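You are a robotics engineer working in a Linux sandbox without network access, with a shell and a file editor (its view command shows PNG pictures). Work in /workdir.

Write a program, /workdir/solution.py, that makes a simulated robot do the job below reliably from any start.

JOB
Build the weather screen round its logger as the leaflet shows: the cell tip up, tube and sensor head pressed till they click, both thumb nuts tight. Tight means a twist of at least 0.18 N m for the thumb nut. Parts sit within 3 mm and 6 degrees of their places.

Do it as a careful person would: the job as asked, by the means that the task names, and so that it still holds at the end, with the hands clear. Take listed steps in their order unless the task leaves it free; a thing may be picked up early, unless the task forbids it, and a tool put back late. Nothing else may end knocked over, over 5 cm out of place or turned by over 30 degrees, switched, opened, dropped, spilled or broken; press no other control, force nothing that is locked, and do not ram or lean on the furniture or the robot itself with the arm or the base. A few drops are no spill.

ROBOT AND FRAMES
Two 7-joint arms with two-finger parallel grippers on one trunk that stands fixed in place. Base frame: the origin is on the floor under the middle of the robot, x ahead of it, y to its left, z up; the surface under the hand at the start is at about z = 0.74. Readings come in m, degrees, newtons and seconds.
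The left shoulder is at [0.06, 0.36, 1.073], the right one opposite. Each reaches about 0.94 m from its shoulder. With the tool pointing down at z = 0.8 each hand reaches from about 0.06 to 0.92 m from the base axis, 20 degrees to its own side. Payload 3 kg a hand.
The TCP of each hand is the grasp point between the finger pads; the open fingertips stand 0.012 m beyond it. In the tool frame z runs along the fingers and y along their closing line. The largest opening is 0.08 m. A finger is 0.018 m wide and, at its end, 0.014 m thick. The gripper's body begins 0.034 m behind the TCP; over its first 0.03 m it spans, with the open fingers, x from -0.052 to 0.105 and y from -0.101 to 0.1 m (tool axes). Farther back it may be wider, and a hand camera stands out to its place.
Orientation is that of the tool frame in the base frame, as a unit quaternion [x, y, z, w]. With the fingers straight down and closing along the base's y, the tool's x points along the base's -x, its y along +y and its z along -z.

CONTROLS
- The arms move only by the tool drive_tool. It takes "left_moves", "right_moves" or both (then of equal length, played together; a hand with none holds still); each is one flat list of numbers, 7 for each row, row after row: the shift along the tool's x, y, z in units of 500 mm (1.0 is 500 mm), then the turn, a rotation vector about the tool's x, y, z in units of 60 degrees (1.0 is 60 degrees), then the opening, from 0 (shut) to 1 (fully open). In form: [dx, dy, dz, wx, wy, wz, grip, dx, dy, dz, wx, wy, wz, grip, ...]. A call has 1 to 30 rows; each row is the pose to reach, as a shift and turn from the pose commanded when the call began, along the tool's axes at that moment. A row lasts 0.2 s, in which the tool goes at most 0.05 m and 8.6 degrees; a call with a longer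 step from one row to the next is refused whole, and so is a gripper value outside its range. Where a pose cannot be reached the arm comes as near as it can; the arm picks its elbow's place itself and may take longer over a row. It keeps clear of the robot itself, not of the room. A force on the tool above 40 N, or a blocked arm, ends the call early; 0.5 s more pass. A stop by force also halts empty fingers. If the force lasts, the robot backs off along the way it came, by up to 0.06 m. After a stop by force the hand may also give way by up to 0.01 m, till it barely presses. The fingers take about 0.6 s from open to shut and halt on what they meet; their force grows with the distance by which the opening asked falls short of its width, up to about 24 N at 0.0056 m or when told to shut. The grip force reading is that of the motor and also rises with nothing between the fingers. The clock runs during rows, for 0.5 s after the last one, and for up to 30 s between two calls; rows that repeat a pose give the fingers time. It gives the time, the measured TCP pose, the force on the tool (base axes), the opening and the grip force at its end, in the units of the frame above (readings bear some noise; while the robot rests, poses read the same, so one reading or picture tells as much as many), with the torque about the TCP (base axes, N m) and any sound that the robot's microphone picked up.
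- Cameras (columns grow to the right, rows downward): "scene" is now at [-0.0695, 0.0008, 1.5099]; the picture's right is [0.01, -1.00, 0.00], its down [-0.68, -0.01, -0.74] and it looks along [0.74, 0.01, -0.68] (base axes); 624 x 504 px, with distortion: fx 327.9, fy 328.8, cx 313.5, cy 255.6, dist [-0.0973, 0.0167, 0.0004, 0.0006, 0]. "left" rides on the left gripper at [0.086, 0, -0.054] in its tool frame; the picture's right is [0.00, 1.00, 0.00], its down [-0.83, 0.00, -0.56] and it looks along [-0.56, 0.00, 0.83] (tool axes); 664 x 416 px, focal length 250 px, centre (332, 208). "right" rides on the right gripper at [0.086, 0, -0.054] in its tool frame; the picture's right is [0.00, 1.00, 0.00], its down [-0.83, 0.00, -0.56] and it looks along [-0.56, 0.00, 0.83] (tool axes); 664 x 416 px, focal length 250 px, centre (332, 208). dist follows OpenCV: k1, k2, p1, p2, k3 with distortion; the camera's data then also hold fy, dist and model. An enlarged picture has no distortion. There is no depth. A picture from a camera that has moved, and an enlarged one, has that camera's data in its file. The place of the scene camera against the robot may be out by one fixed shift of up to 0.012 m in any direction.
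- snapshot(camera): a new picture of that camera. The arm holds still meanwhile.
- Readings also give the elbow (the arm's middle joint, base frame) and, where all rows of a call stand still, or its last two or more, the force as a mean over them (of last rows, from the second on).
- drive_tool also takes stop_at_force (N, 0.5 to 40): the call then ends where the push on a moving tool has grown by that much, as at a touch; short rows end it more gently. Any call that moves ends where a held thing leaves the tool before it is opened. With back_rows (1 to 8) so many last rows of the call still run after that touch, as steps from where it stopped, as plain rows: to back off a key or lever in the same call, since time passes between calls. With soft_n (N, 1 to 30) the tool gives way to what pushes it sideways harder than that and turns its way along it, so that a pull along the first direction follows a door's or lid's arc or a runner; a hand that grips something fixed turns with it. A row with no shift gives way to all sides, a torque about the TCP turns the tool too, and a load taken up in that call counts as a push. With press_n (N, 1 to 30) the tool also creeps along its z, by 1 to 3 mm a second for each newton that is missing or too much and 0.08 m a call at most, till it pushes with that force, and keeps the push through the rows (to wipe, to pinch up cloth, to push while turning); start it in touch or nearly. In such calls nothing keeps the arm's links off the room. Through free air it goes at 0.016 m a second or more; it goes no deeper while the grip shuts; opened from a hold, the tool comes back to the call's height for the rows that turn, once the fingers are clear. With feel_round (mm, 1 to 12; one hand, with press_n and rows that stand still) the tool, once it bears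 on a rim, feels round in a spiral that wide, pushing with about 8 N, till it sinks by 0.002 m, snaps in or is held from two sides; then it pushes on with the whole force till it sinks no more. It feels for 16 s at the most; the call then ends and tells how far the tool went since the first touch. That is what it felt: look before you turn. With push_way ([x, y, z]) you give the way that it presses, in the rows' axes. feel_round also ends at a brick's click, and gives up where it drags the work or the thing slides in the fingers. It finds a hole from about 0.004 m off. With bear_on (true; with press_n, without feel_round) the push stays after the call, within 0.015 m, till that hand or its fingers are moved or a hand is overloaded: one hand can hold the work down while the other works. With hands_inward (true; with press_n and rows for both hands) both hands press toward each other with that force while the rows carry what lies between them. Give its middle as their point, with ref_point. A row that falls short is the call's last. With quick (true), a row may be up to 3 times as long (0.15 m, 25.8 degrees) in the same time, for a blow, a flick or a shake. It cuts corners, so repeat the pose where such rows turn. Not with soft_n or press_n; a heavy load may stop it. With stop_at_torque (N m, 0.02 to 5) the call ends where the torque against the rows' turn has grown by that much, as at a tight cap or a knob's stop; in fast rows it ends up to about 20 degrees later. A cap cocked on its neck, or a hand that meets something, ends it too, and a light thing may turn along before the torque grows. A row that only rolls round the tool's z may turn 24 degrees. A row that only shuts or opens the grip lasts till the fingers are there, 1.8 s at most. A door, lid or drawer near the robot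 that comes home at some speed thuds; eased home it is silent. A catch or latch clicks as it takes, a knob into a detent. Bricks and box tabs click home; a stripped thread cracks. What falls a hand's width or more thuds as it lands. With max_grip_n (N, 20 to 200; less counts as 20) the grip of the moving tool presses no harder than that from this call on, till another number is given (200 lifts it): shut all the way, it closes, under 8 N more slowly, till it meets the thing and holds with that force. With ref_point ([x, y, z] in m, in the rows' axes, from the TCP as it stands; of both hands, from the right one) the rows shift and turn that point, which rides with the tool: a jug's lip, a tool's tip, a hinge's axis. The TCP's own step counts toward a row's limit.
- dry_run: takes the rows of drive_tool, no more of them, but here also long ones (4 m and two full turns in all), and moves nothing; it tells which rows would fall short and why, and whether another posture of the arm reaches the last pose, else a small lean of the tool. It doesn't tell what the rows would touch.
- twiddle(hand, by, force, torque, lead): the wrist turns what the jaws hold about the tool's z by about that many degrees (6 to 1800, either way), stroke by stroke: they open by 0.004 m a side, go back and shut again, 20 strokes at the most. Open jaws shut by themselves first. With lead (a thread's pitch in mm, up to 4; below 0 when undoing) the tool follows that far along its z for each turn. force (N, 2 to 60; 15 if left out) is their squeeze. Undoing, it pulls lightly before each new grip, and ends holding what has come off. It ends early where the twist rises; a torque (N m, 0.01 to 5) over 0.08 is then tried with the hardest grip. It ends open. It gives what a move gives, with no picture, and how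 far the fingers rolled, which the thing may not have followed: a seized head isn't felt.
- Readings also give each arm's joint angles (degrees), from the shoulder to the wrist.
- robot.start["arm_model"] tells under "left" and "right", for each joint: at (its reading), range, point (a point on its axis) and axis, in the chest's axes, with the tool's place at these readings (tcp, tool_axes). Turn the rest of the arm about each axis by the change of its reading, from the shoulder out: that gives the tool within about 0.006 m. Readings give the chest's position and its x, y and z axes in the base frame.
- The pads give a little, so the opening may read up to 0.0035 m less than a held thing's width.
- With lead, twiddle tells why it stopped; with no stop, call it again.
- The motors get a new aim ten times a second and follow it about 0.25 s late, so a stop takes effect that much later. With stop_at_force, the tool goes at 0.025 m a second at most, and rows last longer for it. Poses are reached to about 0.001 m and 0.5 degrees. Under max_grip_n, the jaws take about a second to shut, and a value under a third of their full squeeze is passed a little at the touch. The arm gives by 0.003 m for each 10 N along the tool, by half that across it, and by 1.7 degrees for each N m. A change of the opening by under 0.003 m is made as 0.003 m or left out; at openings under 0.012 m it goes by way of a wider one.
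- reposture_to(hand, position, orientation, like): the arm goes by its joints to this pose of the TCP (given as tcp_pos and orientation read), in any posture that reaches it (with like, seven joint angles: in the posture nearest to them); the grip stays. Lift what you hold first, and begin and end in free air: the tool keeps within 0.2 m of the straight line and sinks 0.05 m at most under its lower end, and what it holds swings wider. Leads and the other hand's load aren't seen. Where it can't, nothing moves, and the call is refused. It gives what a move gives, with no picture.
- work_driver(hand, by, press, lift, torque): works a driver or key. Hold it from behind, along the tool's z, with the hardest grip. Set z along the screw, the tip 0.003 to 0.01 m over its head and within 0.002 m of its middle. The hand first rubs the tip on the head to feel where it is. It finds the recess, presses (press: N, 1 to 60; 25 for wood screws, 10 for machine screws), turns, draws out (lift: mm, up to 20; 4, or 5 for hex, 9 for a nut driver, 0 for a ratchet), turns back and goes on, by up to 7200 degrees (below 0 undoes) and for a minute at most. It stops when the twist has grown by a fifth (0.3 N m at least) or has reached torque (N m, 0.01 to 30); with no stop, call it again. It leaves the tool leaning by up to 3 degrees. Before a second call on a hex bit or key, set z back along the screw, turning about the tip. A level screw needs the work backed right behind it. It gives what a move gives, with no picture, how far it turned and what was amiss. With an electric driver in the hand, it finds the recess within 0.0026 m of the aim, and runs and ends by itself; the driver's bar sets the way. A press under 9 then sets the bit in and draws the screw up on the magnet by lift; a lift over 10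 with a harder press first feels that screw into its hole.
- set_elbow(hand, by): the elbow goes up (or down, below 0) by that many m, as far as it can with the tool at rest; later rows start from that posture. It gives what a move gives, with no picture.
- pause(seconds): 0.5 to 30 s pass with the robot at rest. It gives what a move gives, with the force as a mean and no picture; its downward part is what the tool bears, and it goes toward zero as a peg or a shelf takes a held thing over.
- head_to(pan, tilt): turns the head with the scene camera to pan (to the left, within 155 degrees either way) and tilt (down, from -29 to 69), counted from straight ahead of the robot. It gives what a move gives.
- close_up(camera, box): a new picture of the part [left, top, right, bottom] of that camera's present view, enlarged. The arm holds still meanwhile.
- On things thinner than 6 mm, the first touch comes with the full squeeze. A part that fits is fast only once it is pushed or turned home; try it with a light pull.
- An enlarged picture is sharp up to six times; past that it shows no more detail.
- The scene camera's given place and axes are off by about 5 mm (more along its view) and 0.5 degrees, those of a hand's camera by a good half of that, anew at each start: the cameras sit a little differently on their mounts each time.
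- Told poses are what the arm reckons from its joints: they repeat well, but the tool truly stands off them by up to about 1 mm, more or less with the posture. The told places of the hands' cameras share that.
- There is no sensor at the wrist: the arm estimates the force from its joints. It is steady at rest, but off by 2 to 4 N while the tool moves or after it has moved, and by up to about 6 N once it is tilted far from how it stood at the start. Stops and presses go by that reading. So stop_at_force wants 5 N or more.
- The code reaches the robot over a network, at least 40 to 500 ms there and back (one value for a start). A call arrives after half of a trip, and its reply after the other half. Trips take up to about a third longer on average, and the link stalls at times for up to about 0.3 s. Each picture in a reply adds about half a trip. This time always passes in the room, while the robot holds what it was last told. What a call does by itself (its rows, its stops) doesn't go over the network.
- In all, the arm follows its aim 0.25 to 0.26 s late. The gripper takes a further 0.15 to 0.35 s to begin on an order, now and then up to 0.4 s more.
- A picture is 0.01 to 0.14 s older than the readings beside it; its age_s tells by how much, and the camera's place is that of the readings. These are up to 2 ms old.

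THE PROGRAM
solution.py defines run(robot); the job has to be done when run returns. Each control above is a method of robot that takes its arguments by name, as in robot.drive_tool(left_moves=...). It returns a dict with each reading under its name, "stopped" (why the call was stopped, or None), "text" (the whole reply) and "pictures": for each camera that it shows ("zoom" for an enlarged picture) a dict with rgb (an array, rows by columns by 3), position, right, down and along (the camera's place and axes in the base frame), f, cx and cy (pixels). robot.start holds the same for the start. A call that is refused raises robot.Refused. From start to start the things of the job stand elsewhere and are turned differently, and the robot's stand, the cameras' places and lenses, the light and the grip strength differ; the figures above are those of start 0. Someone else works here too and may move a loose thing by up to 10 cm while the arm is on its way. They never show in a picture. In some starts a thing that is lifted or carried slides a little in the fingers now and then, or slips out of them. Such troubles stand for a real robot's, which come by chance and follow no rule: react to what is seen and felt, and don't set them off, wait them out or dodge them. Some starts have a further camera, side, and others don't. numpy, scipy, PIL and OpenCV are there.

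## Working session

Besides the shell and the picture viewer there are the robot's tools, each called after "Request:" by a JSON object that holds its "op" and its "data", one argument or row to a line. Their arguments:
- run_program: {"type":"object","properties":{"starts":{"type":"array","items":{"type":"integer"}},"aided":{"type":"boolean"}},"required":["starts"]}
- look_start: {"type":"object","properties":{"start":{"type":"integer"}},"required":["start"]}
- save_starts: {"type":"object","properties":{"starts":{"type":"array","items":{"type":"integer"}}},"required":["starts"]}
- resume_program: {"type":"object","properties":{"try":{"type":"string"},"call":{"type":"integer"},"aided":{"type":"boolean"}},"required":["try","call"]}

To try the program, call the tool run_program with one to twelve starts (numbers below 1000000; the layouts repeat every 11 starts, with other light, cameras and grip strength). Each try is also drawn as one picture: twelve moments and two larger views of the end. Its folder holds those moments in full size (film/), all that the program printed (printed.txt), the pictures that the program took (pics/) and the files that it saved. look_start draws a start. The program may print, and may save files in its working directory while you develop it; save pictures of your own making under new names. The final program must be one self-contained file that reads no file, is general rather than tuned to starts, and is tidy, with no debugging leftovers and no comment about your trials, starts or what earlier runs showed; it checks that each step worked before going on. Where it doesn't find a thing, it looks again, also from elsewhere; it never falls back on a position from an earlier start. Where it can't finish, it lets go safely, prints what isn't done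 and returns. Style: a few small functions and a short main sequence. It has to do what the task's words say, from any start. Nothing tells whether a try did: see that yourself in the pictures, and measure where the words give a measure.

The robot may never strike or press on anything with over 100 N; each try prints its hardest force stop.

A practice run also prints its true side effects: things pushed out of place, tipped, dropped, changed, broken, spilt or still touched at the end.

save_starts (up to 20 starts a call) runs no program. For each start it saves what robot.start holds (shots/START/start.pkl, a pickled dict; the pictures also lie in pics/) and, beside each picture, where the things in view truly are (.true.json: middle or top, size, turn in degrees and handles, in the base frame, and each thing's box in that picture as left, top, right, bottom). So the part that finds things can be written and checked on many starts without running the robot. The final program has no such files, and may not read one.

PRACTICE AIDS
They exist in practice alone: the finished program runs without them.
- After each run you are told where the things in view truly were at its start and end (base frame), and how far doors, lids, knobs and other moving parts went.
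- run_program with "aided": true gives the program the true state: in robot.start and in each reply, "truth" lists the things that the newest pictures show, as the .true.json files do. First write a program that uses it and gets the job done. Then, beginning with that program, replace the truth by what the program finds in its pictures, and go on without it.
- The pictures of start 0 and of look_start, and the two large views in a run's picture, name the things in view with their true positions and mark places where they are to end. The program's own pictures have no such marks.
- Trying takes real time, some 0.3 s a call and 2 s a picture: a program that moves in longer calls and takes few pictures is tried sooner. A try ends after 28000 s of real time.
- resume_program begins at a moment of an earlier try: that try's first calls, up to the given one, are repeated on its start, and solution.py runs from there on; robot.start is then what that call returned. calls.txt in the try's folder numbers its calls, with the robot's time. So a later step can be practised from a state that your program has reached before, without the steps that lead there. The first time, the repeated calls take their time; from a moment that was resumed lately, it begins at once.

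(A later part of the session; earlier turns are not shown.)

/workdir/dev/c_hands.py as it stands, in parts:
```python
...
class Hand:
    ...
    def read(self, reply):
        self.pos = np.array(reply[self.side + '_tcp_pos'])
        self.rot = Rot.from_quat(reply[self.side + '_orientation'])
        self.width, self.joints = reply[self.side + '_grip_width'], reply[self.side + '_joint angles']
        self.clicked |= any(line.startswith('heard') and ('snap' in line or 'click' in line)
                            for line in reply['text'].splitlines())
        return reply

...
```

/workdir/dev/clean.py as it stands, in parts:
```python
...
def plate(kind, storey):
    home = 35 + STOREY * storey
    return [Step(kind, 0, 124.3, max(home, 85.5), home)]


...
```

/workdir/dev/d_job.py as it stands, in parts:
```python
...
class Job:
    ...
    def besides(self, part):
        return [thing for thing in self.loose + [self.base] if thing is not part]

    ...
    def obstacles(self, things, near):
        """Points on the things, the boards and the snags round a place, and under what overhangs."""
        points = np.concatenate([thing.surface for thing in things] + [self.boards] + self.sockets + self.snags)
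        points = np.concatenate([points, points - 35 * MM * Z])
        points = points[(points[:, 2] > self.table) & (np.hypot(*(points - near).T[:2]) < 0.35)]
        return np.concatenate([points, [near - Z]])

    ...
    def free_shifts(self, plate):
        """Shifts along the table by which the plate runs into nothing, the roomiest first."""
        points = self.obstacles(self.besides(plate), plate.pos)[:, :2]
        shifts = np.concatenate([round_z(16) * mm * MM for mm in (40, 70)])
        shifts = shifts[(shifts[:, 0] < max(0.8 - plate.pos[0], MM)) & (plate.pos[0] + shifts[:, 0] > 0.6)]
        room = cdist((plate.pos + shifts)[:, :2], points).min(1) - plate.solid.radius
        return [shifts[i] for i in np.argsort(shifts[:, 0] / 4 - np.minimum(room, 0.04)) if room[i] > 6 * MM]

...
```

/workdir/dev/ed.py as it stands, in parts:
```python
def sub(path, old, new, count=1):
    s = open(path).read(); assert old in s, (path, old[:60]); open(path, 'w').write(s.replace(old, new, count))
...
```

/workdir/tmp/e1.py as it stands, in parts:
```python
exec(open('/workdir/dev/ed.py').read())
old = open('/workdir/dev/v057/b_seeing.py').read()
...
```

```bash
cd /workdir && cat dev/a_parts.py; cat dev/ed.py; cat tmp/t43.py; cat tmp/lib41.py; cat dev/r10.py
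```

```text
"""Builds the weather screen round its logger.

Every part is a turned solid of known profile. The hand cameras find it by its colour and measure it
by fitting its outline: on the table, in the fingers, and again once it is in place. While one hand
sets a part, the other watches from the side. Lengths are in metres, tables in millimetres.
"""
import contextlib
import itertools
from collections import namedtuple
from functools import cached_property, partial

import cv2
import numpy as np
from scipy.optimize import least_squares
from scipy.spatial.distance import cdist
from scipy.spatial.transform import Rotation as Rot

MM = 0.001
DEG = np.pi / 180
X, Y, Z = np.eye(3)
LEVEL = Rot.identity()


class Setback(Exception):
    """A step did not work out."""


class Blocked(Setback):
    """An arm fell short of its pose."""


def unit(v):
    return v / np.maximum(np.linalg.norm(v, axis=-1, keepdims=True), 1e-12)


def turn(axis, degrees):
    return Rot.from_rotvec(axis * degrees * DEG)


def heading(v):
    return np.arctan2(v[1], v[0]) / DEG


def round_z(count):
    """So many level directions, evenly spread."""
    a = np.linspace(0, 2 * np.pi, count, endpoint=False)
    return np.c_[np.cos(a), np.sin(a), 0 * a]


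def lattice(xs, ys, zs):
    return np.array(list(itertools.product(xs, ys, zs)))


def span(a, b):
    """Level distance between two points."""
    return float(np.hypot(a[0] - b[0], a[1] - b[1]))


def half_turn(degrees):
    """The same line's angle, between -90 and 90 degrees."""
    return (degrees + 90) % 180 - 90


# ---------------------------------------------------------------- the parts

class Solid:
    """A turned solid. The profile (r, z) runs out along the bottom, up the wall and in along the top;
    creases are the numbers of those corners that show as lines also inside the outline, and stripes
    the heights of lines on its wall, which show where that is seen squarely from near by."""

    def __init__(self, profile, creases=(), stripes=()):
        self.rz, self.creases, self.stripes = np.array(profile, float) * MM, creases, stripes
        step = np.roll(self.rz, -1, 0) - self.rz
        self.normals = unit(np.c_[step[:, 1], -step[:, 0]])
        self.radius, self.height = self.rz.max(0)
        self.grid = np.zeros((int(self.height * 1e4) + 4, int(self.radius * 1e4) + 3), np.uint8)
        cv2.fillPoly(self.grid, [np.rint(self.rz * 1e4 + [0, 1]).astype(np.int32)], 1)
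        corners = zip(self.rz, self.rz[1:])
        line = np.concatenate([np.linspace(a, b, int(np.linalg.norm(b - a) * 200) + 2)[1:] for a, b in corners])
        self.surface = np.concatenate([round_z(int(r * 1200) + 8) * r + z * Z for r, z in line])
        self.tipping = np.arctan2(self.rz[1, 0], self.surface[:, 2].mean()) / DEG

    def contains(self, p):
        row = np.clip(p[..., 2] * 1e4 + 1.5, 0, self.grid.shape[0] - 1).astype(int)
        col = np.clip(np.hypot(p[..., 0], p[..., 1]) * 1e4, 0, self.grid.shape[1] - 1).astype(int)
        return self.grid[row, col] > 0

    def edges(self, eye):
        """Rows of (point, tangent, outward normal) on the lines that show from the eye."""
        far, ahead = np.hypot(eye[0], eye[1]), np.arctan2(eye[1], eye[0])
        rows = []
        for k, (r, z) in enumerate(self.rz):
            (r2, z2), pair = self.rz[(k + 1) % len(self.rz)], self.normals[[k - 1, k]]
            if r > 0:
                a = np.linspace(0, 2 * np.pi, int(np.clip(r * 5000, 16, 90)), endpoint=False)
                facing = pair[:, :1] * (far * np.cos(a) - r) + pair[:, 1:] * (eye[2] - z) > 0
                convex = pair[0, 0] * pair[1, 1] > pair[0, 1] * pair[1, 0]
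                a = ahead + a[(facing[0] != facing[1]) & convex | facing.all(0) & (k in self.creases)]
                out, (nr, nz) = np.c_[np.cos(a), np.sin(a), 0 * a], unit(pair.sum(0))
                rows.append(np.stack([out * r + z * Z, np.cross(Z, out), out * nr + nz * Z], 1))
            nr, nz = pair[1]
            count = min(int(np.hypot(r2 - r, z2 - z) / MM), 50)
            cosine = (r - nz / nr * (eye[2] - z)) / max(far, 1e-6) if nr > 0.1 else 2
            if abs(cosine) < 1 and count > 1:
                a = ahead + np.repeat([1, -1], count) * np.arccos(cosine)
                s = np.tile((np.arange(count) + 0.5) / count, 2)[:, None]
                out = np.c_[np.cos(a), np.sin(a), 0 * a]
                along = out * (r2 - r) + (z2 - z) * Z
                rows.append(np.stack([out * r + z * Z + s * along, unit(along), out * nr + nz * Z], 1))
        a = np.linspace(-1, 1, 21)
        a = ahead + a[(np.cos(a) * far > 0.7 * np.linalg.norm(eye)) & (far < 0.2)]
        out = np.c_[np.cos(a), np.sin(a), 0 * a]
        rows += [np.stack([out * self.radius + z * MM * Z, np.cross(Z, out), out], 1) for z in self.stripes]
        return np.concatenate(rows)


TABLE = 0.74  # about where its top is, till that has been measured
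BOARD = 9 * MM  # the thickness of the boards that hold the small parts
ROD_X, ROD_TOP, DISC_TOP = 43 * MM, 136.5 * MM, 31 * MM  # on the base, from the middle of its foot
PLATE_TOP = 14.6 * MM  # the flat of a plate, that is, of a ring or the roof
SKIRT = [(53, 12.2), (65, 0), (67.6, 0), (67.6, 1), (54.2, 14.6)]
ROD = Solid([(0, 0), (3, 0), (3, 88), (3, 104), (1.9, 105.5), (0, 105.5)])
SOCKET = Solid([(0, 0), (16.5, 0), (16.5, 19), (0, 19)])  # the tube waits in it, on its board
FOOT = lattice(np.linspace(-74, 74, 31), np.linspace(-55, 55, 23), [10]) * MM
SOLIDS = {
    'base': Solid([(0, 28.3), (56, 28.3), (56, 31), (15, 31), (15, 52.5), (10.7, 52.5), (10.7, 31), (0, 31)]),
    'ring': Solid([(25.7, 12.2)] + SKIRT + [(28.6, 14.6), (28.6, 23.4), (25.7, 23.4)], creases=(5,)),
    'roof': Solid([(0, 12.2)] + SKIRT + [(19.2, 14.6), (19.2, 38), (0, 38)], creases=(5,)),
    'spacer': Solid([(0, 0), (6.5, 0), (7, 0.5), (7, 15.5), (6.5, 16), (0, 16)]),
    'tube': Solid([(0, 0), (8.9, 0), (10, 1.1), (10, 30), (10, 43.8), (10, 82.7), (12.7, 82.7), (12.7, 86.2),
                   (10, 86.2), (10, 94), (0, 94)], creases=(3, 4)),
    'cell': Solid([(0, 0), (6.5, 0), (7.25, 0.8), (7.25, 23.3), (6.2, 24.3), (0, 24.3)]),
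    'head': Solid([(0, 0), (13, 0), (13.4, 0.4), (13.4, 22.2), (12.4, 23.2), (0, 23.2)], stripes=(10.8, 13.8, 16.8)),
    'nut': Solid([(0, 0), (7.5, 0), (7.5, 23.4), (12.2, 23.4), (12.8, 24), (12.8, 36), (11.8, 37), (0, 37)]),
}
# Each part's colour, and the height (mm) at which it shows best.
LOOKS = {'base': ('white', 31), 'ring': ('white', 13), 'roof': ('white', 13), 'spacer': ('grey', 12),
         'head': ('grey', 20), 'cell': ('violet', 20), 'tube': ('orange', 85), 'nut': ('blue', 34)}
# Colours as logarithms: lightness against the table, red against green, blue against green.
TINTS = [('grey', (-1.0, 0, -0.02)), ('grey', (-0.15, 0, 0.02)), ('violet', (-0.45, 0.22, 0.3)),
         ('blue', (-0.4, -0.33, 0.45)), ('orange', (-0.7, 0.6, -0.62)), ('white', (0.45, 0, 0)),
         ('board', (0.1, 0.17, -0.24)), ('table', (-0.2, -0.3, 0))]
# How a part is held, in mm: the TCP's height over its bottom, the width between the fingers, and how much
# wider they open to take it and to leave it.
Grip = namedtuple('Grip', 'height width take leave')
GRIPS = {'spacer': Grip(18, 13, 18, 5.5), 'ring': Grip(28, 56, 20, 11), 'roof': Grip(39, 37.5, 22, 9),
         'tube': Grip(101.8, 19, 20, 9), 'cell': Grip(29.3, 13.5, 18, 10), 'head': Grip(25, 26, 18, 10),
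         'nut': Grip(38, 24.5, 15, 11)}
FINGERTIPS = 15 * MM  # the least height of the TCP over what a part lies on
# The leaflet, in mm from the middle of the base's bottom: each part's place along the rods' line, and the
# height of its bottom where it begins to go on, where it is let go, and where it is home.
Step = namedtuple('Step', 'kind x mouth leave home')
STOREY, RODS = 18.3, (-43, 43)


def spacers(storey):
    home = 31 + STOREY * storey
    return [Step('spacer', x, 136.5, max(home + 14, 96.5), home) for x in RODS]


def plate(kind, storey):
    home = 35 + STOREY * storey
    return [Step(kind, 0, 124.3, max(home, 85.5), home)]


LEAFLET = [step for storey in range(4) for step in spacers(storey) + plate('ring', storey)]
LEAFLET += [Step('tube', 0, 52.5, 31, 31), Step('cell', 0, 125, 111, 111), Step('head', 0, 135.3, 117.5, 117.5)]
LEAFLET += spacers(4) + plate('roof', 4) + [Step('nut', x, 136.5, 129, 129) for x in RODS]
TIGHT_NUTS = [Step('nut', x, 129, 122.8, 122.8) for x in RODS]
LEAD, TWIST = 1.0, 0.26  # the thread's pitch in mm, and the twist in N m to which the nuts are taken
CLICKING, WIDE = {'tube', 'head'}, {'base', 'ring', 'roof'}


class Thing:
    """A part at a pose: pos is the middle of its bottom, and its x runs through the rods' holes.
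    Its pieces are solids at their offsets; the base gains one for each part that is put on."""

    def __init__(self, kind, pos, rot=LEVEL, pieces=None):
        self.kind, self.pos, self.rot, self.solid = kind, np.array(pos, float), rot, SOLIDS[kind]
        rods = [(ROD, side * ROD_X * X + DISC_TOP * Z) for side in (1, -1) if kind == 'base']
        self.pieces = pieces or [(self.solid, 0 * Z)] + rods
        self.wide = kind in WIDE

    @property
    def axis(self):
        return self.rot.apply(Z)

    @property
    def yaw(self):
        return heading(self.rot.apply(X))

    @property
    def top(self):
        return max(at[2] + solid.height for solid, at in self.pieces)

    @property
    def lean(self):
        return np.arccos(np.clip(self.axis[2], -1, 1)) / DEG

    @property
    def upright(self):
        return self.lean < 34

    @property
    def plumb(self):
        return self.lean < 3.6

    @property
    def middle(self):
        return self.world(self.solid.height / 2 * Z)

    @property
    def pivot(self):
        """The point just under its top, about which it would turn in the fingers."""
        return self.world((self.solid.height - 4 * MM) * Z)

    @property
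    def field(self):
        """How much a close-up of it has to show."""
        return max(self.solid.height + 45 * MM, 2.2 * self.solid.radius)

    @property
    def surface(self):
        """Points all over it, about 5 mm apart."""
        points = [solid.surface + at for solid, at in self.pieces]
        return self.world(np.concatenate(points + [FOOT] * (self.kind == 'base')))

    def extent(self, way):
        """The least and the most that its points measure along that direction."""
        r, z = self.solid.rz.T
        along, across = (self.pos + np.outer(z, self.axis)) @ way, r * np.linalg.norm(np.cross(self.axis, way))
        return (along - across).min(), (along + across).max()

    def grasp(self, rot):
        """Where the TCP goes, and how wide the fingers open, to take it with the tool turned so."""
        grip, closing, along = GRIPS[self.kind], rot.apply(Y), rot.apply(Z)
        if self.upright:
            return self.world(grip.height * MM * Z), (grip.width + grip.take) * MM
        point = self.world(0.75 * self.solid.height * Z)
        offsets = self.surface - point
        between = offsets[abs(offsets @ np.cross(closing, Z)) < 15 * MM] @ closing
        point += closing * (between.min() + between.max()) / 2
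        point += along / along[2] * max(self.extent(Z)[0] + FINGERTIPS - point[2], 0)
        return point, np.ptp(between) + 12 * MM

    def world(self, local):
        return self.pos + local @ self.rot.as_matrix().T

    def local(self, points):
        return (points - self.pos) @ self.rot.as_matrix()

    def at(self, pos, rot):
        return Thing(self.kind, pos, rot, self.pieces)

    def seat(self, step, height=None):
        """The part of that step on it, at that height (mm) or else home."""
        return Thing(step.kind, self.world(np.array([step.x, 0, height or step.home]) * MM), self.rot)

    def posts(self, *places):
        """Only its slim pieces at these places (mm) along its x."""
        slim = [(solid, at) for solid, at in self.pieces if solid.radius < 0.02 and round(at[0] / MM) in places]
        return Thing(self.kind, self.pos, self.rot, slim)

    def moved(self, step, axes=LEVEL):
        """Shifted by step[:3] and turned about its pivot by step[3:], both along the given axes."""
        spin = Rot.from_rotvec(axes.apply(step[3:]))
        return self.at(self.pivot + axes.apply(step[:3]) + spin.apply(self.pos - self.pivot), spin * self.rot)

    def overlaps(self, other):
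        """Whether the two are too near to be different things; a plate may lie partly on another."""
        share = 0.25 if {self.kind, other.kind} <= {'ring', 'roof'} else 0.7
        return span(self.middle, other.middle) < share * (self.solid.radius + other.solid.radius)

    def contains(self, points):
        local = self.local(points)
        return np.any([solid.contains(local - at) for solid, at in self.pieces], 0)

    def edges(self, eye):
        return np.concatenate([solid.edges(self.local(eye) - at) + [at, 0 * Z, 0 * Z] for solid, at in self.pieces])


def sub(path, old, new, count=1):
    s = open(path).read(); assert old in s, (path, old[:60]); open(path, 'w').write(s.replace(old, new, count))
def between(path, a, b, new):
    s = open(path).read(); i = s.index(a); j = s.index(b, i) if b else len(s); open(path, 'w').write(s[:i] + new + s[j:])
A, B, C, D, XD = (f'/workdir/dev/{n}.py' for n in ('a_parts', 'b_seeing', 'c_hands', 'd_job', 'x_debug'))
exec(open('/workdir/tmp/lib41.py').read())
Job.slide = lambda job, hand, pos, rot, shift: print('SLIDE', hand.side, pos*1000, yp(rot), shift*1000, 'reach', hand.spare_reach(pos, rot)*1000)
job = state('065_start205', 16, [(0, 487), (0, 493)], ['spacer']); t0 = time.time()
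print(job.make_room([t for t in job.loose if t.kind == 'spacer'][0], LEAFLET[16]), time.time() - t0)
job = state('065_start202', 11, [(1, 339)], ['ring']); t0 = time.time()
print(job.make_room([t for t in job.loose if t.kind == 'ring'][0], LEAFLET[11]), time.time() - t0)
exec(open('/workdir/dev/plain.py').read())
def yp(rot): return '(%.0f,%.0f)' % (heading(-rot.apply(X)), np.arcsin(-rot.apply(X)[2]) / DEG)
def state(run, k, views, missed=()):
    job, survey = plain(run); job.missed = set(missed)
    for s in LEAFLET[:k]: job.base.pieces.append((SOLIDS[s.kind], np.array([s.x,0,s.home])*MM))
    for i, no in views: survey(job.hands[i], no)
    return job
def _run(robot):
    job = Job(robot); job.get_ready(False)
    for kind, y, k in ('roof', 0, 0), ('ring', 0.17, 0), ('ring', 0.37, 2):
        plate = min([t for t in job.loose if t.kind == kind], key=lambda t: span(t.pos, [0.87, y]))
        shift = job.free_shifts(plate)[k]
        cost, *way = min(job.ways_to_slide(plate, shift), key=lambda way: way[0])
        if cost == np.inf: print('no way'); continue
        job.slide(*way, shift)
        now = min([t for t in job.loose if t.kind == kind], key=lambda t: span(t.pos, plate.pos + shift / 2))
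        print(kind, _yp(way[2]), 'asked', shift[:2] * 1000, 'went', (now.pos - plate.pos)[:2] * 1000, 'turned %.0f' % half_turn(now.yaw - plate.yaw))
    job.stand_clear()
```

```bash
cd /workdir && python - <<'E'
exec(open('/workdir/dev/ed.py').read())
sub(D, "points = self.obstacles(self.besides(plate), plate.pos)[:, :2]", "points = self.obstacles(self.besides(plate), plate.pos)[:-1, :2]")
E
sh dev/build.sh dev/r10.py && time python tmp/t43.py; cat dev/b_seeing.py
```

```text
1383 dev/clean.py
SLIDE right [ 826.  -241.1  771.2] (-0,0) [-15.3 -37.    0. ] reach 24.32072565714072
True 0.9951672554016113
SLIDE left [872.6 122.3 772.9] (-40,29) [-26.8  64.7   0. ] reach 23.710770457655684
True 0.4966747760772705
# ---------------------------------------------------------------- seeing

class View:
    """A hand camera's picture. mount is how that camera sits off its told place (shift, turn);
    hands are the (position, orientation, boxes) of what stands in its way; white is its colour cast."""

    def __init__(self, picture, mount=np.zeros(6), hands=(), white=np.zeros(3)):
        self.picture, self.hands, self.f = picture, hands, picture['f']
        self.centre = np.array([picture['cx'], picture['cy']]) - 0.5
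        self.image = cv2.GaussianBlur(picture['rgb'].astype(np.float32), (0, 0), 0.7)
        self.log = np.log(self.image + 10) - np.float32(white)
        self.told = Rot.from_matrix(np.array([picture[k] for k in ('right', 'down', 'along')]).T)
        self.remount(mount)

    def remount(self, mount):
        self.eye = self.picture['position'] + self.told.apply(mount[:3])
        self.axes = (self.told * Rot.from_rotvec(mount[3:])).as_matrix()

    @property
    def frame(self):
        """Axes with z along the middle line of sight and a level x."""
        ahead = unit(self.axes @ [*(np.array(self.image.shape[1::-1]) / 2 - self.centre), self.f])
        across = unit(np.cross(ahead, Z))
        return Rot.from_matrix(np.c_[across, np.cross(ahead, across), ahead])

    def project(self, points):
        q = (points - self.eye) @ self.axes
        return q[..., :2] / np.maximum(q[..., 2:], 0.005) * self.f + self.centre

    def plane(self, height, step):
        """Rows of points on a level square that lies round the camera's axis at that height."""
        middle = self.eye + self.axes[:, 2] * (height - self.eye[2]) / self.axes[2, 2]
        offsets = np.arange(-0.3, 0.3, step)
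        return middle + offsets[:, None] * X + offsets[:, None, None] * Y

    def scale(self, point):
        """Pixels to a millimetre at that point."""
        return self.f * MM / max((point - self.eye) @ self.axes[:, 2], 0.02)

    @cached_property
    def tints(self):
        """For each pixel, the number of the nearest colour in TINTS."""
        red, green, blue = self.log.transpose(2, 0, 1)
        table = red - green <= np.percentile(red - green, 25)
        colour = np.stack([green - np.median(green[table]), red - green, blue - green], -1)
        return np.argmin([np.linalg.norm((colour - tint) * [0.5, 1, 1], axis=-1) for _, tint in TINTS], 0)

    def mask(self, colour):
        return np.float32([name == colour for name, _ in TINTS])[self.tints]

    def frames(self, uv):
        return ((uv > 3) & (uv < np.array(self.image.shape[1::-1]) - 4)).all(-1)

    def shows(self, points):
        """Whether the points lie in the picture, with no hand in front of them."""
        shown = self.frames(self.project(points))
        for pos, rot, boxes in self.hands:
            eye, rays = rot.inv().apply(self.eye - pos), (points - self.eye) @ rot.as_matrix() + 1e-9
            for low, high in boxes:
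                a, b = (low - eye) / rays, (high - eye) / rays
                enter, leave = np.minimum(a, b).max(-1), np.maximum(a, b).min(-1)
                shown &= (enter > leave) | (enter < 0) | (enter > 1)
        return shown


def sample(image, uv):
    grid = uv.astype(np.float32).reshape(-1, uv.shape[-2], 2)
    values = cv2.remap(image, grid, None, cv2.INTER_LINEAR, borderMode=cv2.BORDER_REPLICATE)
    return values.reshape(uv.shape[:-1] + image.shape[2:])


def outline(view, thing, others=()):
    """The thing's lines that nothing hides: points in its own axes, and their normals in the picture."""
    local, tangent, outward = thing.edges(view.eye).transpose(1, 0, 2)
    start = thing.world(local + 0.4 * MM * outward)
    keep = view.shows(start)
    rays = start[keep, None] + unit(view.eye - start[keep])[:, None] * np.arange(1, 140, 1.5)[:, None] * MM
    near = [t for t in (thing, *others) if span(t.pos, thing.pos) < 0.2]
    keep[keep] = ~np.any([t.contains(rays).any(1) for t in near], 0)
    along = unit(view.project(thing.world(local + 1e-4 * tangent)) - view.project(thing.world(local)))
    return local[keep], along[keep, ::-1] * [1, -1]


def steps_over(**ranges):
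    """All combinations of shifts (x, y, z, in mm) and turns (rx, ry, rz, in degrees), each (limit, step)."""
    values = []
    for name, size in zip(('x', 'y', 'z', 'rx', 'ry', 'rz'), (MM,) * 3 + (DEG,) * 3):
        limit, step = ranges.get(name, (0, 1))
        values.append(np.arange(-limit, limit + step / 2, step) * size)
    return np.array(list(itertools.product(*values)))


def search(views, thing, steps, coarse, others=(), axes=LEVEL):
    """Of the given steps (shift, turn), the one that lays the thing's outline best on the pictures."""
    spins = Rot.from_rotvec(axes.apply(steps[:, 3:])).as_matrix().transpose(0, 2, 1)
    pivots = (thing.pivot + axes.apply(steps[:, :3]))[:, None]
    score = -0.03 * ((steps / (steps.max(0) + 1e-9)) ** 2).sum(1)
    for view in views:
        local, normal = (a[::1 + len(a) // 250] for a in outline(view, thing, others))
        if len(local) > 7:
            uv = view.project((thing.world(local) - thing.pivot) @ spins + pivots)
            width = max(1.0, 0.7 * coarse * view.scale(thing.pivot))
            smooth = cv2.GaussianBlur(view.log, (0, 0), width / 2)
            change = np.linalg.norm(sample(smooth, uv + width * normal) - sample(smooth, uv - width * normal), axis=-1)
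            score += (np.tanh(change / 0.5) * view.frames(uv)).sum(1) / max(len(local), 80)
    return thing.moved(steps[score.argmax()], axes)


def match(view, thing, lines, reach):
    """The picture's edges within reach pixels of the thing's lines, as (point, normal, pixel)."""
    local, normal = lines
    uv, s = view.project(thing.world(local)), np.arange(-reach - 1.5, reach + 1.6, 0.5)
    across = uv[:, None] + s[:, None] * normal[:, None]
    beside = (normal[:, ::-1] * [1, -1])[:, None]
    colour = np.mean([sample(view.image, across + k * beside) for k in (-1.5, 0, 1.5)], 0)
    slope, s = np.linalg.norm(colour[:, 4:] - colour[:, :-4], axis=2), s[3:-3]
    before, here, after = slope[:, :-2], slope[:, 1:-1], slope[:, 2:]
    peaks = here * (here >= before) * (here >= after) * (here > 9)
    pick = np.arange(len(uv)), (peaks * np.exp(-(s / reach) ** 2)).argmax(1)
    bend = np.minimum(before[pick] - 2 * here[pick] + after[pick], -1e-6)
    offset = s[pick[1]] + 0.25 * (before[pick] - after[pick]) / bend
    found = (peaks[pick] > 0) & view.frames(uv)
    return local[found], normal[found], (uv + offset[:, None] * normal)[found]


def misfit(view, thing, edges):
    local, normal, seen = edges
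    return ((view.project(thing.world(local)) - seen) * normal).sum(1)


def tempered(errors, scale):
    """Errors whose squares grow only slowly beyond scale, so that stray edges count little."""
    return np.sign(errors) * np.sqrt(np.log1p((errors / scale) ** 2))


def refine(views, thing, slack, others=(), axes=LEVEL):
    """Fits the outline; slack is how far (3 in mm, 3 in degrees) the pose may be out along the axes.
    Gives the thing and the share of its outline that lies on edges."""
    slack, x = np.array(slack) * np.repeat([MM, DEG], 3), np.zeros(6)
    sights = [(v, outline(v, thing, others), v.scale(thing.pivot)) for v in views]
    sights = [sight for sight in sights if len(sight[1][0]) > 11]
    if not sights:
        return thing, 0.0
    for mm in (2.0, 1.2, 0.7, 0.4, 0.4):
        reaches = [max(mm * pixels, 1 + 1.5 * mm) for _, _, pixels in sights]
        found = [(view, match(view, thing.moved(x * slack, axes), lines, reach), reach, len(lines[0]))
                 for (view, lines, _), reach in zip(sights, reaches)]

        def errors(x):
            trial = thing.moved(x * slack, axes)
            return np.concatenate([x] + [
                tempered(misfit(view, trial, edges), reach / 3) * mm * np.sqrt(250 / max(count, 50))
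                for view, edges, reach, count in found])
        x = least_squares(errors, x, max_nfev=10).x
    thing = thing.moved(x * slack, axes)
    good = sum((abs(misfit(view, thing, edges)) < reach / 2).sum() for view, edges, reach, _ in found)
    return thing, good / sum(count for *_, count in found)


def best(fits):
    return max(fits, key=lambda fit: fit[1], default=(None, 0))


def blobs(view, kind, ground, height=None):
    """Places on the ground over which, at that height, the picture has the colour and size of the kind."""
    radius, colour, height = SOLIDS[kind].radius, LOOKS[kind][0], height or LOOKS[kind][1] * MM
    plane = view.plane(ground, radius / 5) + height * Z
    ink = cv2.GaussianBlur(view.mask(colour), (0, 0), view.scale(plane.mean((0, 1))) * radius / MM / 10)
    ink, seen = sample(ink, view.project(plane)), np.float32(view.shows(plane))
    r = np.hypot(*np.mgrid[-9:10, -9:10]) / 5

    def mean(kernel):
        kernel = np.float32(kernel / kernel.sum())
        cover = cv2.filter2D(seen, -1, kernel)
        return cv2.filter2D(ink * seen, -1, kernel) / np.maximum(cover, 0.01), cover
    (inner, cover), (outer, _) = mean((r < 0.95) & (r >= 0.4 * (radius > 0.03))), mean((r > 1.15) & (r < 1.8))
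    contrast = (inner - outer) * (cover > 0.8)
    peaks = (contrast >= cv2.dilate(contrast, np.ones((7, 7)))) & (contrast > 0.35)
    return plane[peaks][np.argsort(-contrast[peaks])] - height * Z


def with_rods(view, base):
    """Turns the base so that its rods lie on the two upright streaks."""
    points = base.pos + round_z(360)[:, None] * ROD_X + np.arange(34, 134, 4)[:, None] * MM * Z
    side = unit(np.cross(points - view.eye, Z)) * 5.5 * MM
    here, left, right = (sample(view.log, view.project(points + k * side)) for k in (0, 1, -1))
    streak = np.tanh(np.minimum(*(np.linalg.norm(here - s, axis=-1) for s in (left, right))) / 0.3)
    return base.at(base.pos, turn(Z, streak.mean(1).reshape(2, -1).sum(0).argmax() - 180))


def with_holes(views, thing):
    """Turns a ring or roof about its axis so that its holes lie on the spots in its plain top, if any show."""
    rims = round_z(16) * np.array([2.4, 4.4])[:, None, None] * MM
    points = thing.world(round_z(720)[:, None, None] * ROD_X + PLATE_TOP * Z + rims)
    score = 0
    for view in views:
        inner, outer = sample(view.log, view.project(points)).transpose(1, 0, 2, 3)
        plain = np.median(outer, 1, keepdims=True)
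        spot, clutter = (np.tanh(np.linalg.norm(c - plain, axis=-1) / 0.2).mean(1) for c in (inner, outer))
        score += (np.maximum(spot - 1.5 * clutter, 0) * view.shows(points).any((1, 2))).reshape(2, -1).sum(0)
    if score.max() < 0.15:
        return thing
    near = score.argmax() + np.arange(-6, 7)
    yaw = np.average(near / 2, weights=np.maximum(score[near % 360] - score.max() / 2, 0))
    return thing.at(thing.pos, thing.rot * turn(Z, half_turn(yaw)))


def standing(view, thing, others=(), slack=1.0):
    """Measures a part that stands near where it is thought to be, at a height known to slack mm."""
    step, lean = 2 if thing.wide else 1, 1.5 * (thing.kind == 'tube')
    thing = search([view], thing, steps_over(x=(10 * step, step), y=(10 * step, step)), step, others)
    thing, quality = refine([view], thing, [5, 5, slack, lean, lean, 0], others)
    if thing.kind == 'base':
        thing = search([view], with_rods(view, thing), steps_over(x=(2, 1), y=(2, 1), rz=(15, 1)), 1, others)
        return refine([view], thing, [5, 5, slack, 0, 0, 5], others)
    return with_holes([view], thing) if thing.wide else thing, quality


def attitudes(thing):
    """Ways in which an upset part comes to rest: a plate aslant, others on their side,
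    a nut also on its head or leaning on its peg."""
    if thing.wide:
        return [turn(way, slope) for way in round_z(6) for slope in (7, 16)]
    perched = [turn(X, 180)] + [turn(way, 27) for way in round_z(8)]
    return [turn(way, 90) for way in round_z(12)] + perched * (thing.kind == 'nut')


def toppled(view, thing, others):
    """Measures a dropped part, which may lean on something."""
    half, fits = thing.solid.height / 2, []
    for rot in attitudes(thing) + [thing.rot] * (not thing.plumb):
        guess = thing.at(thing.middle - rot.apply(half * Z), rot)
        guess.pos[2] += thing.extent(Z)[0] - guess.extent(Z)[0]
        for step, angle, slope in (max(half / MM / 6, 5 if thing.wide else 2), 8, 0), (1, 2, 12):
            steps = steps_over(x=(5 * step, step), y=(5 * step, step), ry=(slope, 12), rz=(2 * angle, angle))
            guess = search([view], guess, steps, step, others, turn(Z, heading(guess.axis)))
        fits.append(refine([view], guess, [3, 3, 2, 3, 3, 5], others))
    thing, quality = refine([view], best(fits)[0], [3, 3, 1, 3, 3, 5], others)
    return with_holes([view], thing) if thing.wide else thing, quality


def wrong_way_round(view, thing):
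    """Whether a cell's silver band, which is at its tip, shows at the other end. A spacer's ends are alike:
    its top is the one toward the robot."""
    if thing.kind != 'cell':
        return thing.kind == 'spacer' and not thing.upright and thing.axis[0] > 0
    around = turn(Z, heading(thing.local(view.eye))).apply(round_z(18)[np.arange(-2, 3)]) * thing.solid.radius
    wall = thing.world(around + np.array([3.5, 5, 19.3, 20.8])[:, None, None] * MM * Z)
    foot, tip = (sample(view.log, view.project(wall)) @ [0.5, -1, 0.5]).reshape(2, -1).mean(1)
    return tip > foot + 0.05


def resting(view, thing, others):
    """Measures a loose part, which may have fallen over."""
    guess = thing if thing.plumb else thing.at(np.r_[thing.middle[:2], thing.extent(Z)[0]], LEVEL)
    seen, quality = standing(view, guess, others, 0.5)
    if quality < (0.65 if thing.wide else 0.75) or not thing.plumb:
        fallen, rival = toppled(view, thing, others)
        if rival > max(quality + 0.08, 0.55):
            seen, quality = fallen, rival
    if wrong_way_round(view, seen):
        seen = seen.at(seen.world(seen.solid.height * Z), seen.rot * turn(X, 180))
    return seen, quality


def in_fingers(view, thing, tool, others):
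    """Measures a held part, which may have slid or swung between the fingers."""
    def fitted(guess):
        for _ in range(2):
            guess, quality = refine([view], guess, [2, 1.5, 2, 0.7, 3, 0.7], others, tool)
        return guess, quality
    stayed = fitted(thing)
    slid = fitted(search([view], thing, steps_over(x=(8, 1), z=(8, 1), ry=(20, 2.5)), 1, others, tool))
    slid = best([slid] + [fitted(slid[0].moved(step, tool)) for step in steps_over(ry=(4, 8))])
    return slid if slid[1] > stayed[1] + 0.05 else stayed


def circle(view, image, thing, radius, height):
    """The image's values on a level circle round the thing's axis."""
    return sample(image, view.project(thing.world(round_z(24) * radius + height * Z)))


def looks_right(view, thing):
    """Whether the thing has its kind's colour; a ring also has a hole where the roof has none."""
    colour, height = LOOKS[thing.kind]
    body, middle = (circle(view, view.mask(colour), thing, k * thing.solid.radius, height * MM) for k in (0.7, 0.15))
    return body.mean() > 0.5 and (not thing.wide or (middle.mean() > 0.5) == (thing.kind == 'roof'))


def on_ground(view, kind, places, table):
    """Things of that kind at those places, on the table or on a board by the colour round them."""
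    for place in places:
        thing = Thing(kind, place)
        board, bare = (circle(view, view.mask(name), thing, thing.solid.radius + 9 * MM, 0).mean()
                       for name in ('board', 'table'))
        thing.pos[2] = table + BOARD * (board > 0.5 * bare and not thing.wide)
        if board + bare > 0.45:
            yield thing


def stands_out(view, thing):
    """How much more of the thing has its kind's colour than of what lies round it."""
    radii = np.array([0.6 * thing.solid.radius, 1.3 * np.hypot(thing.solid.radius, thing.solid.height / 2)])
    points = thing.middle + view.frame.apply(round_z(24)) * radii[:, None, None]
    inside, outside = sample(view.mask(LOOKS[thing.kind][0]), view.project(points)).mean(1)
    return inside - outside


def parts_in(view, kind, table, others):
    """The parts of that kind that stand in the picture. More is asked of grey ones, since shadows are grey too."""
    places = blobs(view, kind, table + BOARD / 2)[:30]
    fits = [standing(view, thing, others) for thing in on_ground(view, kind, places, table)]
    least = 0.45 if kind in ('tube', 'cell') else 0.5 if kind in WIDE else 0.6
    return [(thing, quality) for thing, quality in fits if quality > least and looks_right(view, thing)
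            and (LOOKS[kind][0] != 'grey' or stands_out(view, thing) > 0.45)]


def raised(view, thing, table):
    """The thing, brought along the line of sight till none of it lies under the table."""
    sight = view.eye - thing.pos
    return thing.at(thing.pos + sight / sight[2] * max(table - thing.extent(Z)[0], 0), thing.rot)


def fallen_in(view, kind, table, others):
    """The parts of that kind that have fallen over or lean on something in the picture."""
    places = blobs(view, kind, table + BOARD / 2, min(SOLIDS[kind].radius, 20 * MM))[:12]
    if kind in WIDE:  # a plate that lies on another makes one blob with it
        places = [place + aside for place in places for aside in (0 * Z, *round_z(8) * 55 * MM)]
    fits = [resting(view, thing, others) for thing in on_ground(view, kind, places, table)]
    return [(raised(view, thing, table), quality) for thing, quality in fits if not thing.plumb
            and (not thing.wide or quality > 0.6 and looks_right(view, thing))
            and (LOOKS[kind][0] != 'grey' or quality > 0.8 and stands_out(view, thing) > 0.65)]


def bare_places(view, table):
    """Places in the picture with nothing but the table round them."""
    places = lattice(np.arange(0.5, 0.9, 0.04), np.arange(-0.5, 0.5, 0.04), [table])
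    points = places[:, None] + np.concatenate([round_z(16) * r for r in (0.01, 0.025, 0.04)])
    return places[(sample(view.mask('table'), view.project(points)) * view.shows(points)).mean(1) > 0.95]


def boards_in(view, table):
    """Points on the tops of the boards in the picture."""
    points = view.plane(table, 4 * MM)
    wood = cv2.medianBlur(view.mask('board'), 5)
    top, bottom = (sample(wood, view.project(p)) * view.shows(p) > 0.5 for p in (points + BOARD * Z, points))
    return points[top & bottom] + BOARD * Z


def align(view, thing, others=()):
    """Shifts the view across its line of sight till it shows the thing just where that is reckoned to be;
    says whether it shows there."""
    eye = view.eye
    view.eye = eye + thing.pos - search([view], thing, steps_over(x=(3, 1), y=(2, 1)), 1, others, view.frame).pos
    seen, quality = refine([view], thing, [1, 1, 0.2, 0, 0, 0], others, view.frame)
    view.eye = view.eye + thing.pos - seen.pos if quality > 0.35 else eye
    return quality > 0.35


def triangulate(views, part, others):
    """Where the part is by these views; each counts most for the level direction across its line of sight."""
    rows, values = [0.15 * np.eye(3)], [0 * Z]
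    for view in views:
        eye = view.eye
        if align(view, part, others):
            rows.append(view.frame.as_matrix().T * [[1], [0.2], [0]])
            values.append(rows[-1] @ (eye - view.eye))
    shift = np.linalg.lstsq(np.concatenate(rows), np.concatenate(values), rcond=None)[0]
    return part.at(part.pos + shift, with_holes(views, part).rot if part.wide else part.rot)


def calibrate(views, base):
    """How the camera sits on its mount, and where the base is, from views of it from several sides."""
    slack = np.array([(2.5, 2.5, 3.5, 0.4, 0.4, 0.4), (20, 20, 20, 0, 0, 10)]) * np.repeat([MM, DEG], 3)
    rod_ends, sights = lattice([ROD_X, -ROD_X], [0], [DISC_TOP, ROD_TOP]), []
    for view in views:
        seen = search([view], base, steps_over(x=(16, 1), y=(16, 1), z=(14, 7), rz=(1, 1)), 1, axes=view.frame)
        for _ in range(3):
            seen, quality = refine([view], seen, [3, 3, 5, 1, 1, 1], axes=view.frame)
        if quality > 0.56:
            sights.append((view, (seen.world(rod_ends) - view.eye) @ view.axes))
    if len(sights) < len(views) - 1:
        raise Setback('a camera could not be calibrated')

    def errors(x):
        mount, step = x.reshape(2, 6) * slack
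        trial = base.moved(step)
        rows = [x, tempered(trial.pos[2:] - TABLE, 1.5 * MM)]
        for view, points in sights:
            view.remount(mount)
            rows.extend(((trial.world(rod_ends) - view.eye) @ view.axes - points) / MM / [1.2, 1.2, 2.4])
        return np.concatenate(rows)
    mount, step = least_squares(errors, np.zeros(12)).x.reshape(2, 6) * slack
    return mount, base.moved(step)


real	0m35.184s
user	0m34.435s
sys	0m1.845s
```

Request:
{"op": "run_program", "data": {
  "starts": [202,205,204]
}}

```text
start 202: the program ran to its end; ended at 166 s after 67 calls; force stops 0; side effects: none; picture: runs/067_start202/film.png
truly, at the start (base frame, m): screen base middle [0.744, -0.013, 0.808], turned -79.0 degrees; louvre ring middle [0.648, 0.179, 0.752], turned -88.0 degrees; louvre ring middle [0.669, 0.364, 0.752], turned -122.0 degrees; louvre ring middle [0.835, 0.158, 0.752], turned -89.0 degrees; louvre ring middle [0.878, 0.33, 0.752], turned -103.0 degrees; screen roof middle [0.846, -0.205, 0.759], turned -105.0 degrees; spacer middle [0.625, -0.188, 0.757], turned -85.0 degrees; spacer middle [0.629, -0.238, 0.757], turned -85.0 degrees; spacer middle [0.634, -0.288, 0.757], turned -85.0 degrees; spacer middle [0.638, -0.338, 0.757], turned -85.0 degrees; spacer middle [0.643, -0.387, 0.757], turned -85.0 degrees; spacer middle [0.675, -0.184, 0.757], turned -85.0 degrees; spacer middle [0.679, -0.234, 0.757], turned -85.0 degrees; spacer middle [0.684, -0.283, 0.757], turned -85.0 degrees; spacer middle [0.688, -0.333, 0.757], turned -85.0 degrees; spacer middle [0.693, -0.383, 0.757], turned -85.0 degrees
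truly, at the end (base frame, m): screen base middle [0.744, -0.013, 0.808], turned -79.0 degrees; louvre ring middle [0.648, 0.179, 0.752], turned -88.0 degrees; louvre ring middle [0.669, 0.364, 0.752], turned -122.0 degrees; louvre ring middle [0.808, 0.185, 0.752], turned -89.0 degrees; louvre ring middle [0.864, 0.366, 0.752], turned -104.0 degrees; screen roof middle [0.812, -0.19, 0.759], turned -105.0 degrees; spacer middle [0.625, -0.188, 0.757], turned -85.0 degrees; spacer middle [0.629, -0.238, 0.757], turned -85.0 degrees; spacer middle [0.634, -0.288, 0.757], turned -85.0 degrees; spacer middle [0.638, -0.338, 0.757], turned -85.0 degrees; spacer middle [0.643, -0.387, 0.757], turned -85.0 degrees; spacer middle [0.675, -0.184, 0.757], turned -85.0 degrees; spacer middle [0.679, -0.234, 0.757], turned -85.0 degrees; spacer middle [0.684, -0.283, 0.757], turned -85.0 degrees; spacer middle [0.688, -0.333, 0.757], turned -85.0 degrees; spacer middle [0.693, -0.383, 0.757], turned -85.0 degrees
roof (-0,0) asked [-37.   15.3] went [-34.   14.5] turned 0
ring (-0,10) asked [-28.3  28.3] went [-26.7  27.2] turned -0
ring (-20,10) asked [-15.3  37. ] went [-13.1  35.4] turned -0
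cpu 21 []

start 205: the program ran to its end; ended at 143 s after 68 calls; force stops 0; side effects: none; picture: runs/067_start205/film.png
truly, at the start (base frame, m): screen base middle [0.746, -0.01, 0.808], turned -84.0 degrees; louvre ring middle [0.675, 0.17, 0.752], turned -82.0 degrees; louvre ring middle [0.688, 0.368, 0.752], turned -90.0 degrees; louvre ring middle [0.845, 0.17, 0.752], turned -70.0 degrees; louvre ring middle [0.851, 0.389, 0.752], turned -76.0 degrees; screen roof middle [0.859, -0.219, 0.759], turned -81.0 degrees; spacer middle [0.656, -0.15, 0.757], turned -97.0 degrees; spacer middle [0.651, -0.199, 0.757], turned -97.0 degrees; spacer middle [0.645, -0.249, 0.757], turned -97.0 degrees; spacer middle [0.639, -0.299, 0.757], turned -97.0 degrees; spacer middle [0.633, -0.348, 0.757], turned -97.0 degrees; spacer middle [0.706, -0.155, 0.757], turned -97.0 degrees; spacer middle [0.7, -0.205, 0.757], turned -97.0 degrees; spacer middle [0.695, -0.255, 0.757], turned -97.0 degrees; spacer middle [0.689, -0.304, 0.757], turned -97.0 degrees; spacer middle [0.683, -0.354, 0.757], turned -97.0 degrees
truly, at the end (base frame, m): screen base middle [0.746, -0.01, 0.808], turned -84.0 degrees; louvre ring middle [0.675, 0.17, 0.752], turned -82.0 degrees; louvre ring middle [0.688, 0.368, 0.752], turned -90.0 degrees; louvre ring middle [0.847, 0.208, 0.752], turned -70.0 degrees; louvre ring middle [0.826, 0.452, 0.752], turned -76.0 degrees; screen roof middle [0.834, -0.246, 0.759], turned -81.0 degrees; spacer middle [0.656, -0.15, 0.757], turned -97.0 degrees; spacer middle [0.651, -0.199, 0.757], turned -97.0 degrees; spacer middle [0.645, -0.249, 0.757], turned -97.0 degrees; spacer middle [0.639, -0.299, 0.757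], turned -97.0 degrees; spacer middle [0.633, -0.348, 0.757], turned -97.0 degrees; spacer middle [0.706, -0.155, 0.757], turned -97.0 degrees; spacer middle [0.7, -0.205, 0.757], turned -97.0 degrees; spacer middle [0.695, -0.255, 0.757], turned -97.0 degrees; spacer middle [0.689, -0.304, 0.757], turned -97.0 degrees; spacer middle [0.683, -0.354, 0.757], turned -97.0 degrees
roof (-0,0) asked [-28.3 -28.3] went [-25.7 -27. ] turned -0
ring (-0,10) asked [ 0. 40.] went [ 2.1 38.7] turned -0
ring (-0,10) asked [-26.8  64.7] went [-25.6  62.7] turned 0
cpu 21 []

start 204: the program ran to its end; ended at 132 s after 67 calls; force stops 0; side effects: none; picture: runs/067_start204/film.png
truly, at the start (base frame, m): screen base middle [0.788, -0.019, 0.808], turned -79.0 degrees; louvre ring middle [0.667, 0.161, 0.752], turned -80.0 degrees; louvre ring middle [0.666, 0.337, 0.752], turned -98.0 degrees; louvre ring middle [0.845, 0.17, 0.752], turned -70.0 degrees; louvre ring middle [0.826, 0.366, 0.752], turned -83.0 degrees; screen roof middle [0.809, -0.203, 0.759], turned -77.0 degrees; spacer middle [0.607, -0.129, 0.757], turned -88.0 degrees; spacer middle [0.609, -0.179, 0.757], turned -88.0 degrees; spacer middle [0.611, -0.229, 0.757], turned -88.0 degrees; spacer middle [0.613, -0.279, 0.757], turned -88.0 degrees; spacer middle [0.615, -0.329, 0.757], turned -88.0 degrees; spacer middle [0.657, -0.127, 0.757], turned -88.0 degrees; spacer middle [0.659, -0.177, 0.757], turned -88.0 degrees; spacer middle [0.661, -0.227, 0.757], turned -88.0 degrees; spacer middle [0.663, -0.277, 0.757], turned -88.0 degrees; spacer middle [0.665, -0.327, 0.757], turned -88.0 degrees
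truly, at the end (base frame, m): screen base middle [0.788, -0.019, 0.808], turned -79.0 degrees; louvre ring middle [0.667, 0.161, 0.752], turned -80.0 degrees; louvre ring middle [0.666, 0.337, 0.752], turned -98.0 degrees; louvre ring middle [0.832, 0.205, 0.752], turned -70.0 degrees; louvre ring middle [0.801, 0.43, 0.752], turned -82.0 degrees; screen roof middle [0.795, -0.238, 0.759], turned -77.0 degrees; spacer middle [0.607, -0.129, 0.757], turned -88.0 degrees; spacer middle [0.609, -0.179, 0.757], turned -88.0 degrees; spacer middle [0.611, -0.229, 0.757], turned -88.0 degrees; spacer middle [0.613, -0.279, 0.757], turned -88.0 degrees; spacer middle [0.615, -0.329, 0.757], turned -88.0 degrees; spacer middle [0.657, -0.127, 0.757], turned -88.0 degrees; spacer middle [0.659, -0.177, 0.757], turned -88.0 degrees; spacer middle [0.661, -0.227, 0.757], turned -88.0 degrees; spacer middle [0.663, -0.277, 0.757], turned -88.0 degrees; spacer middle [0.665, -0.327, 0.757], turned -88.0 degrees
roof (-0,0) asked [-15.3 -37. ] went [-13.3 -36.2] turned -0
ring (-0,10) asked [-15.3  37. ] went [-13.   35.3] turned 0
ring (-0,0) asked [-26.8  64.7] went [-25.3  63.3] turned 1
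cpu 22 []
```

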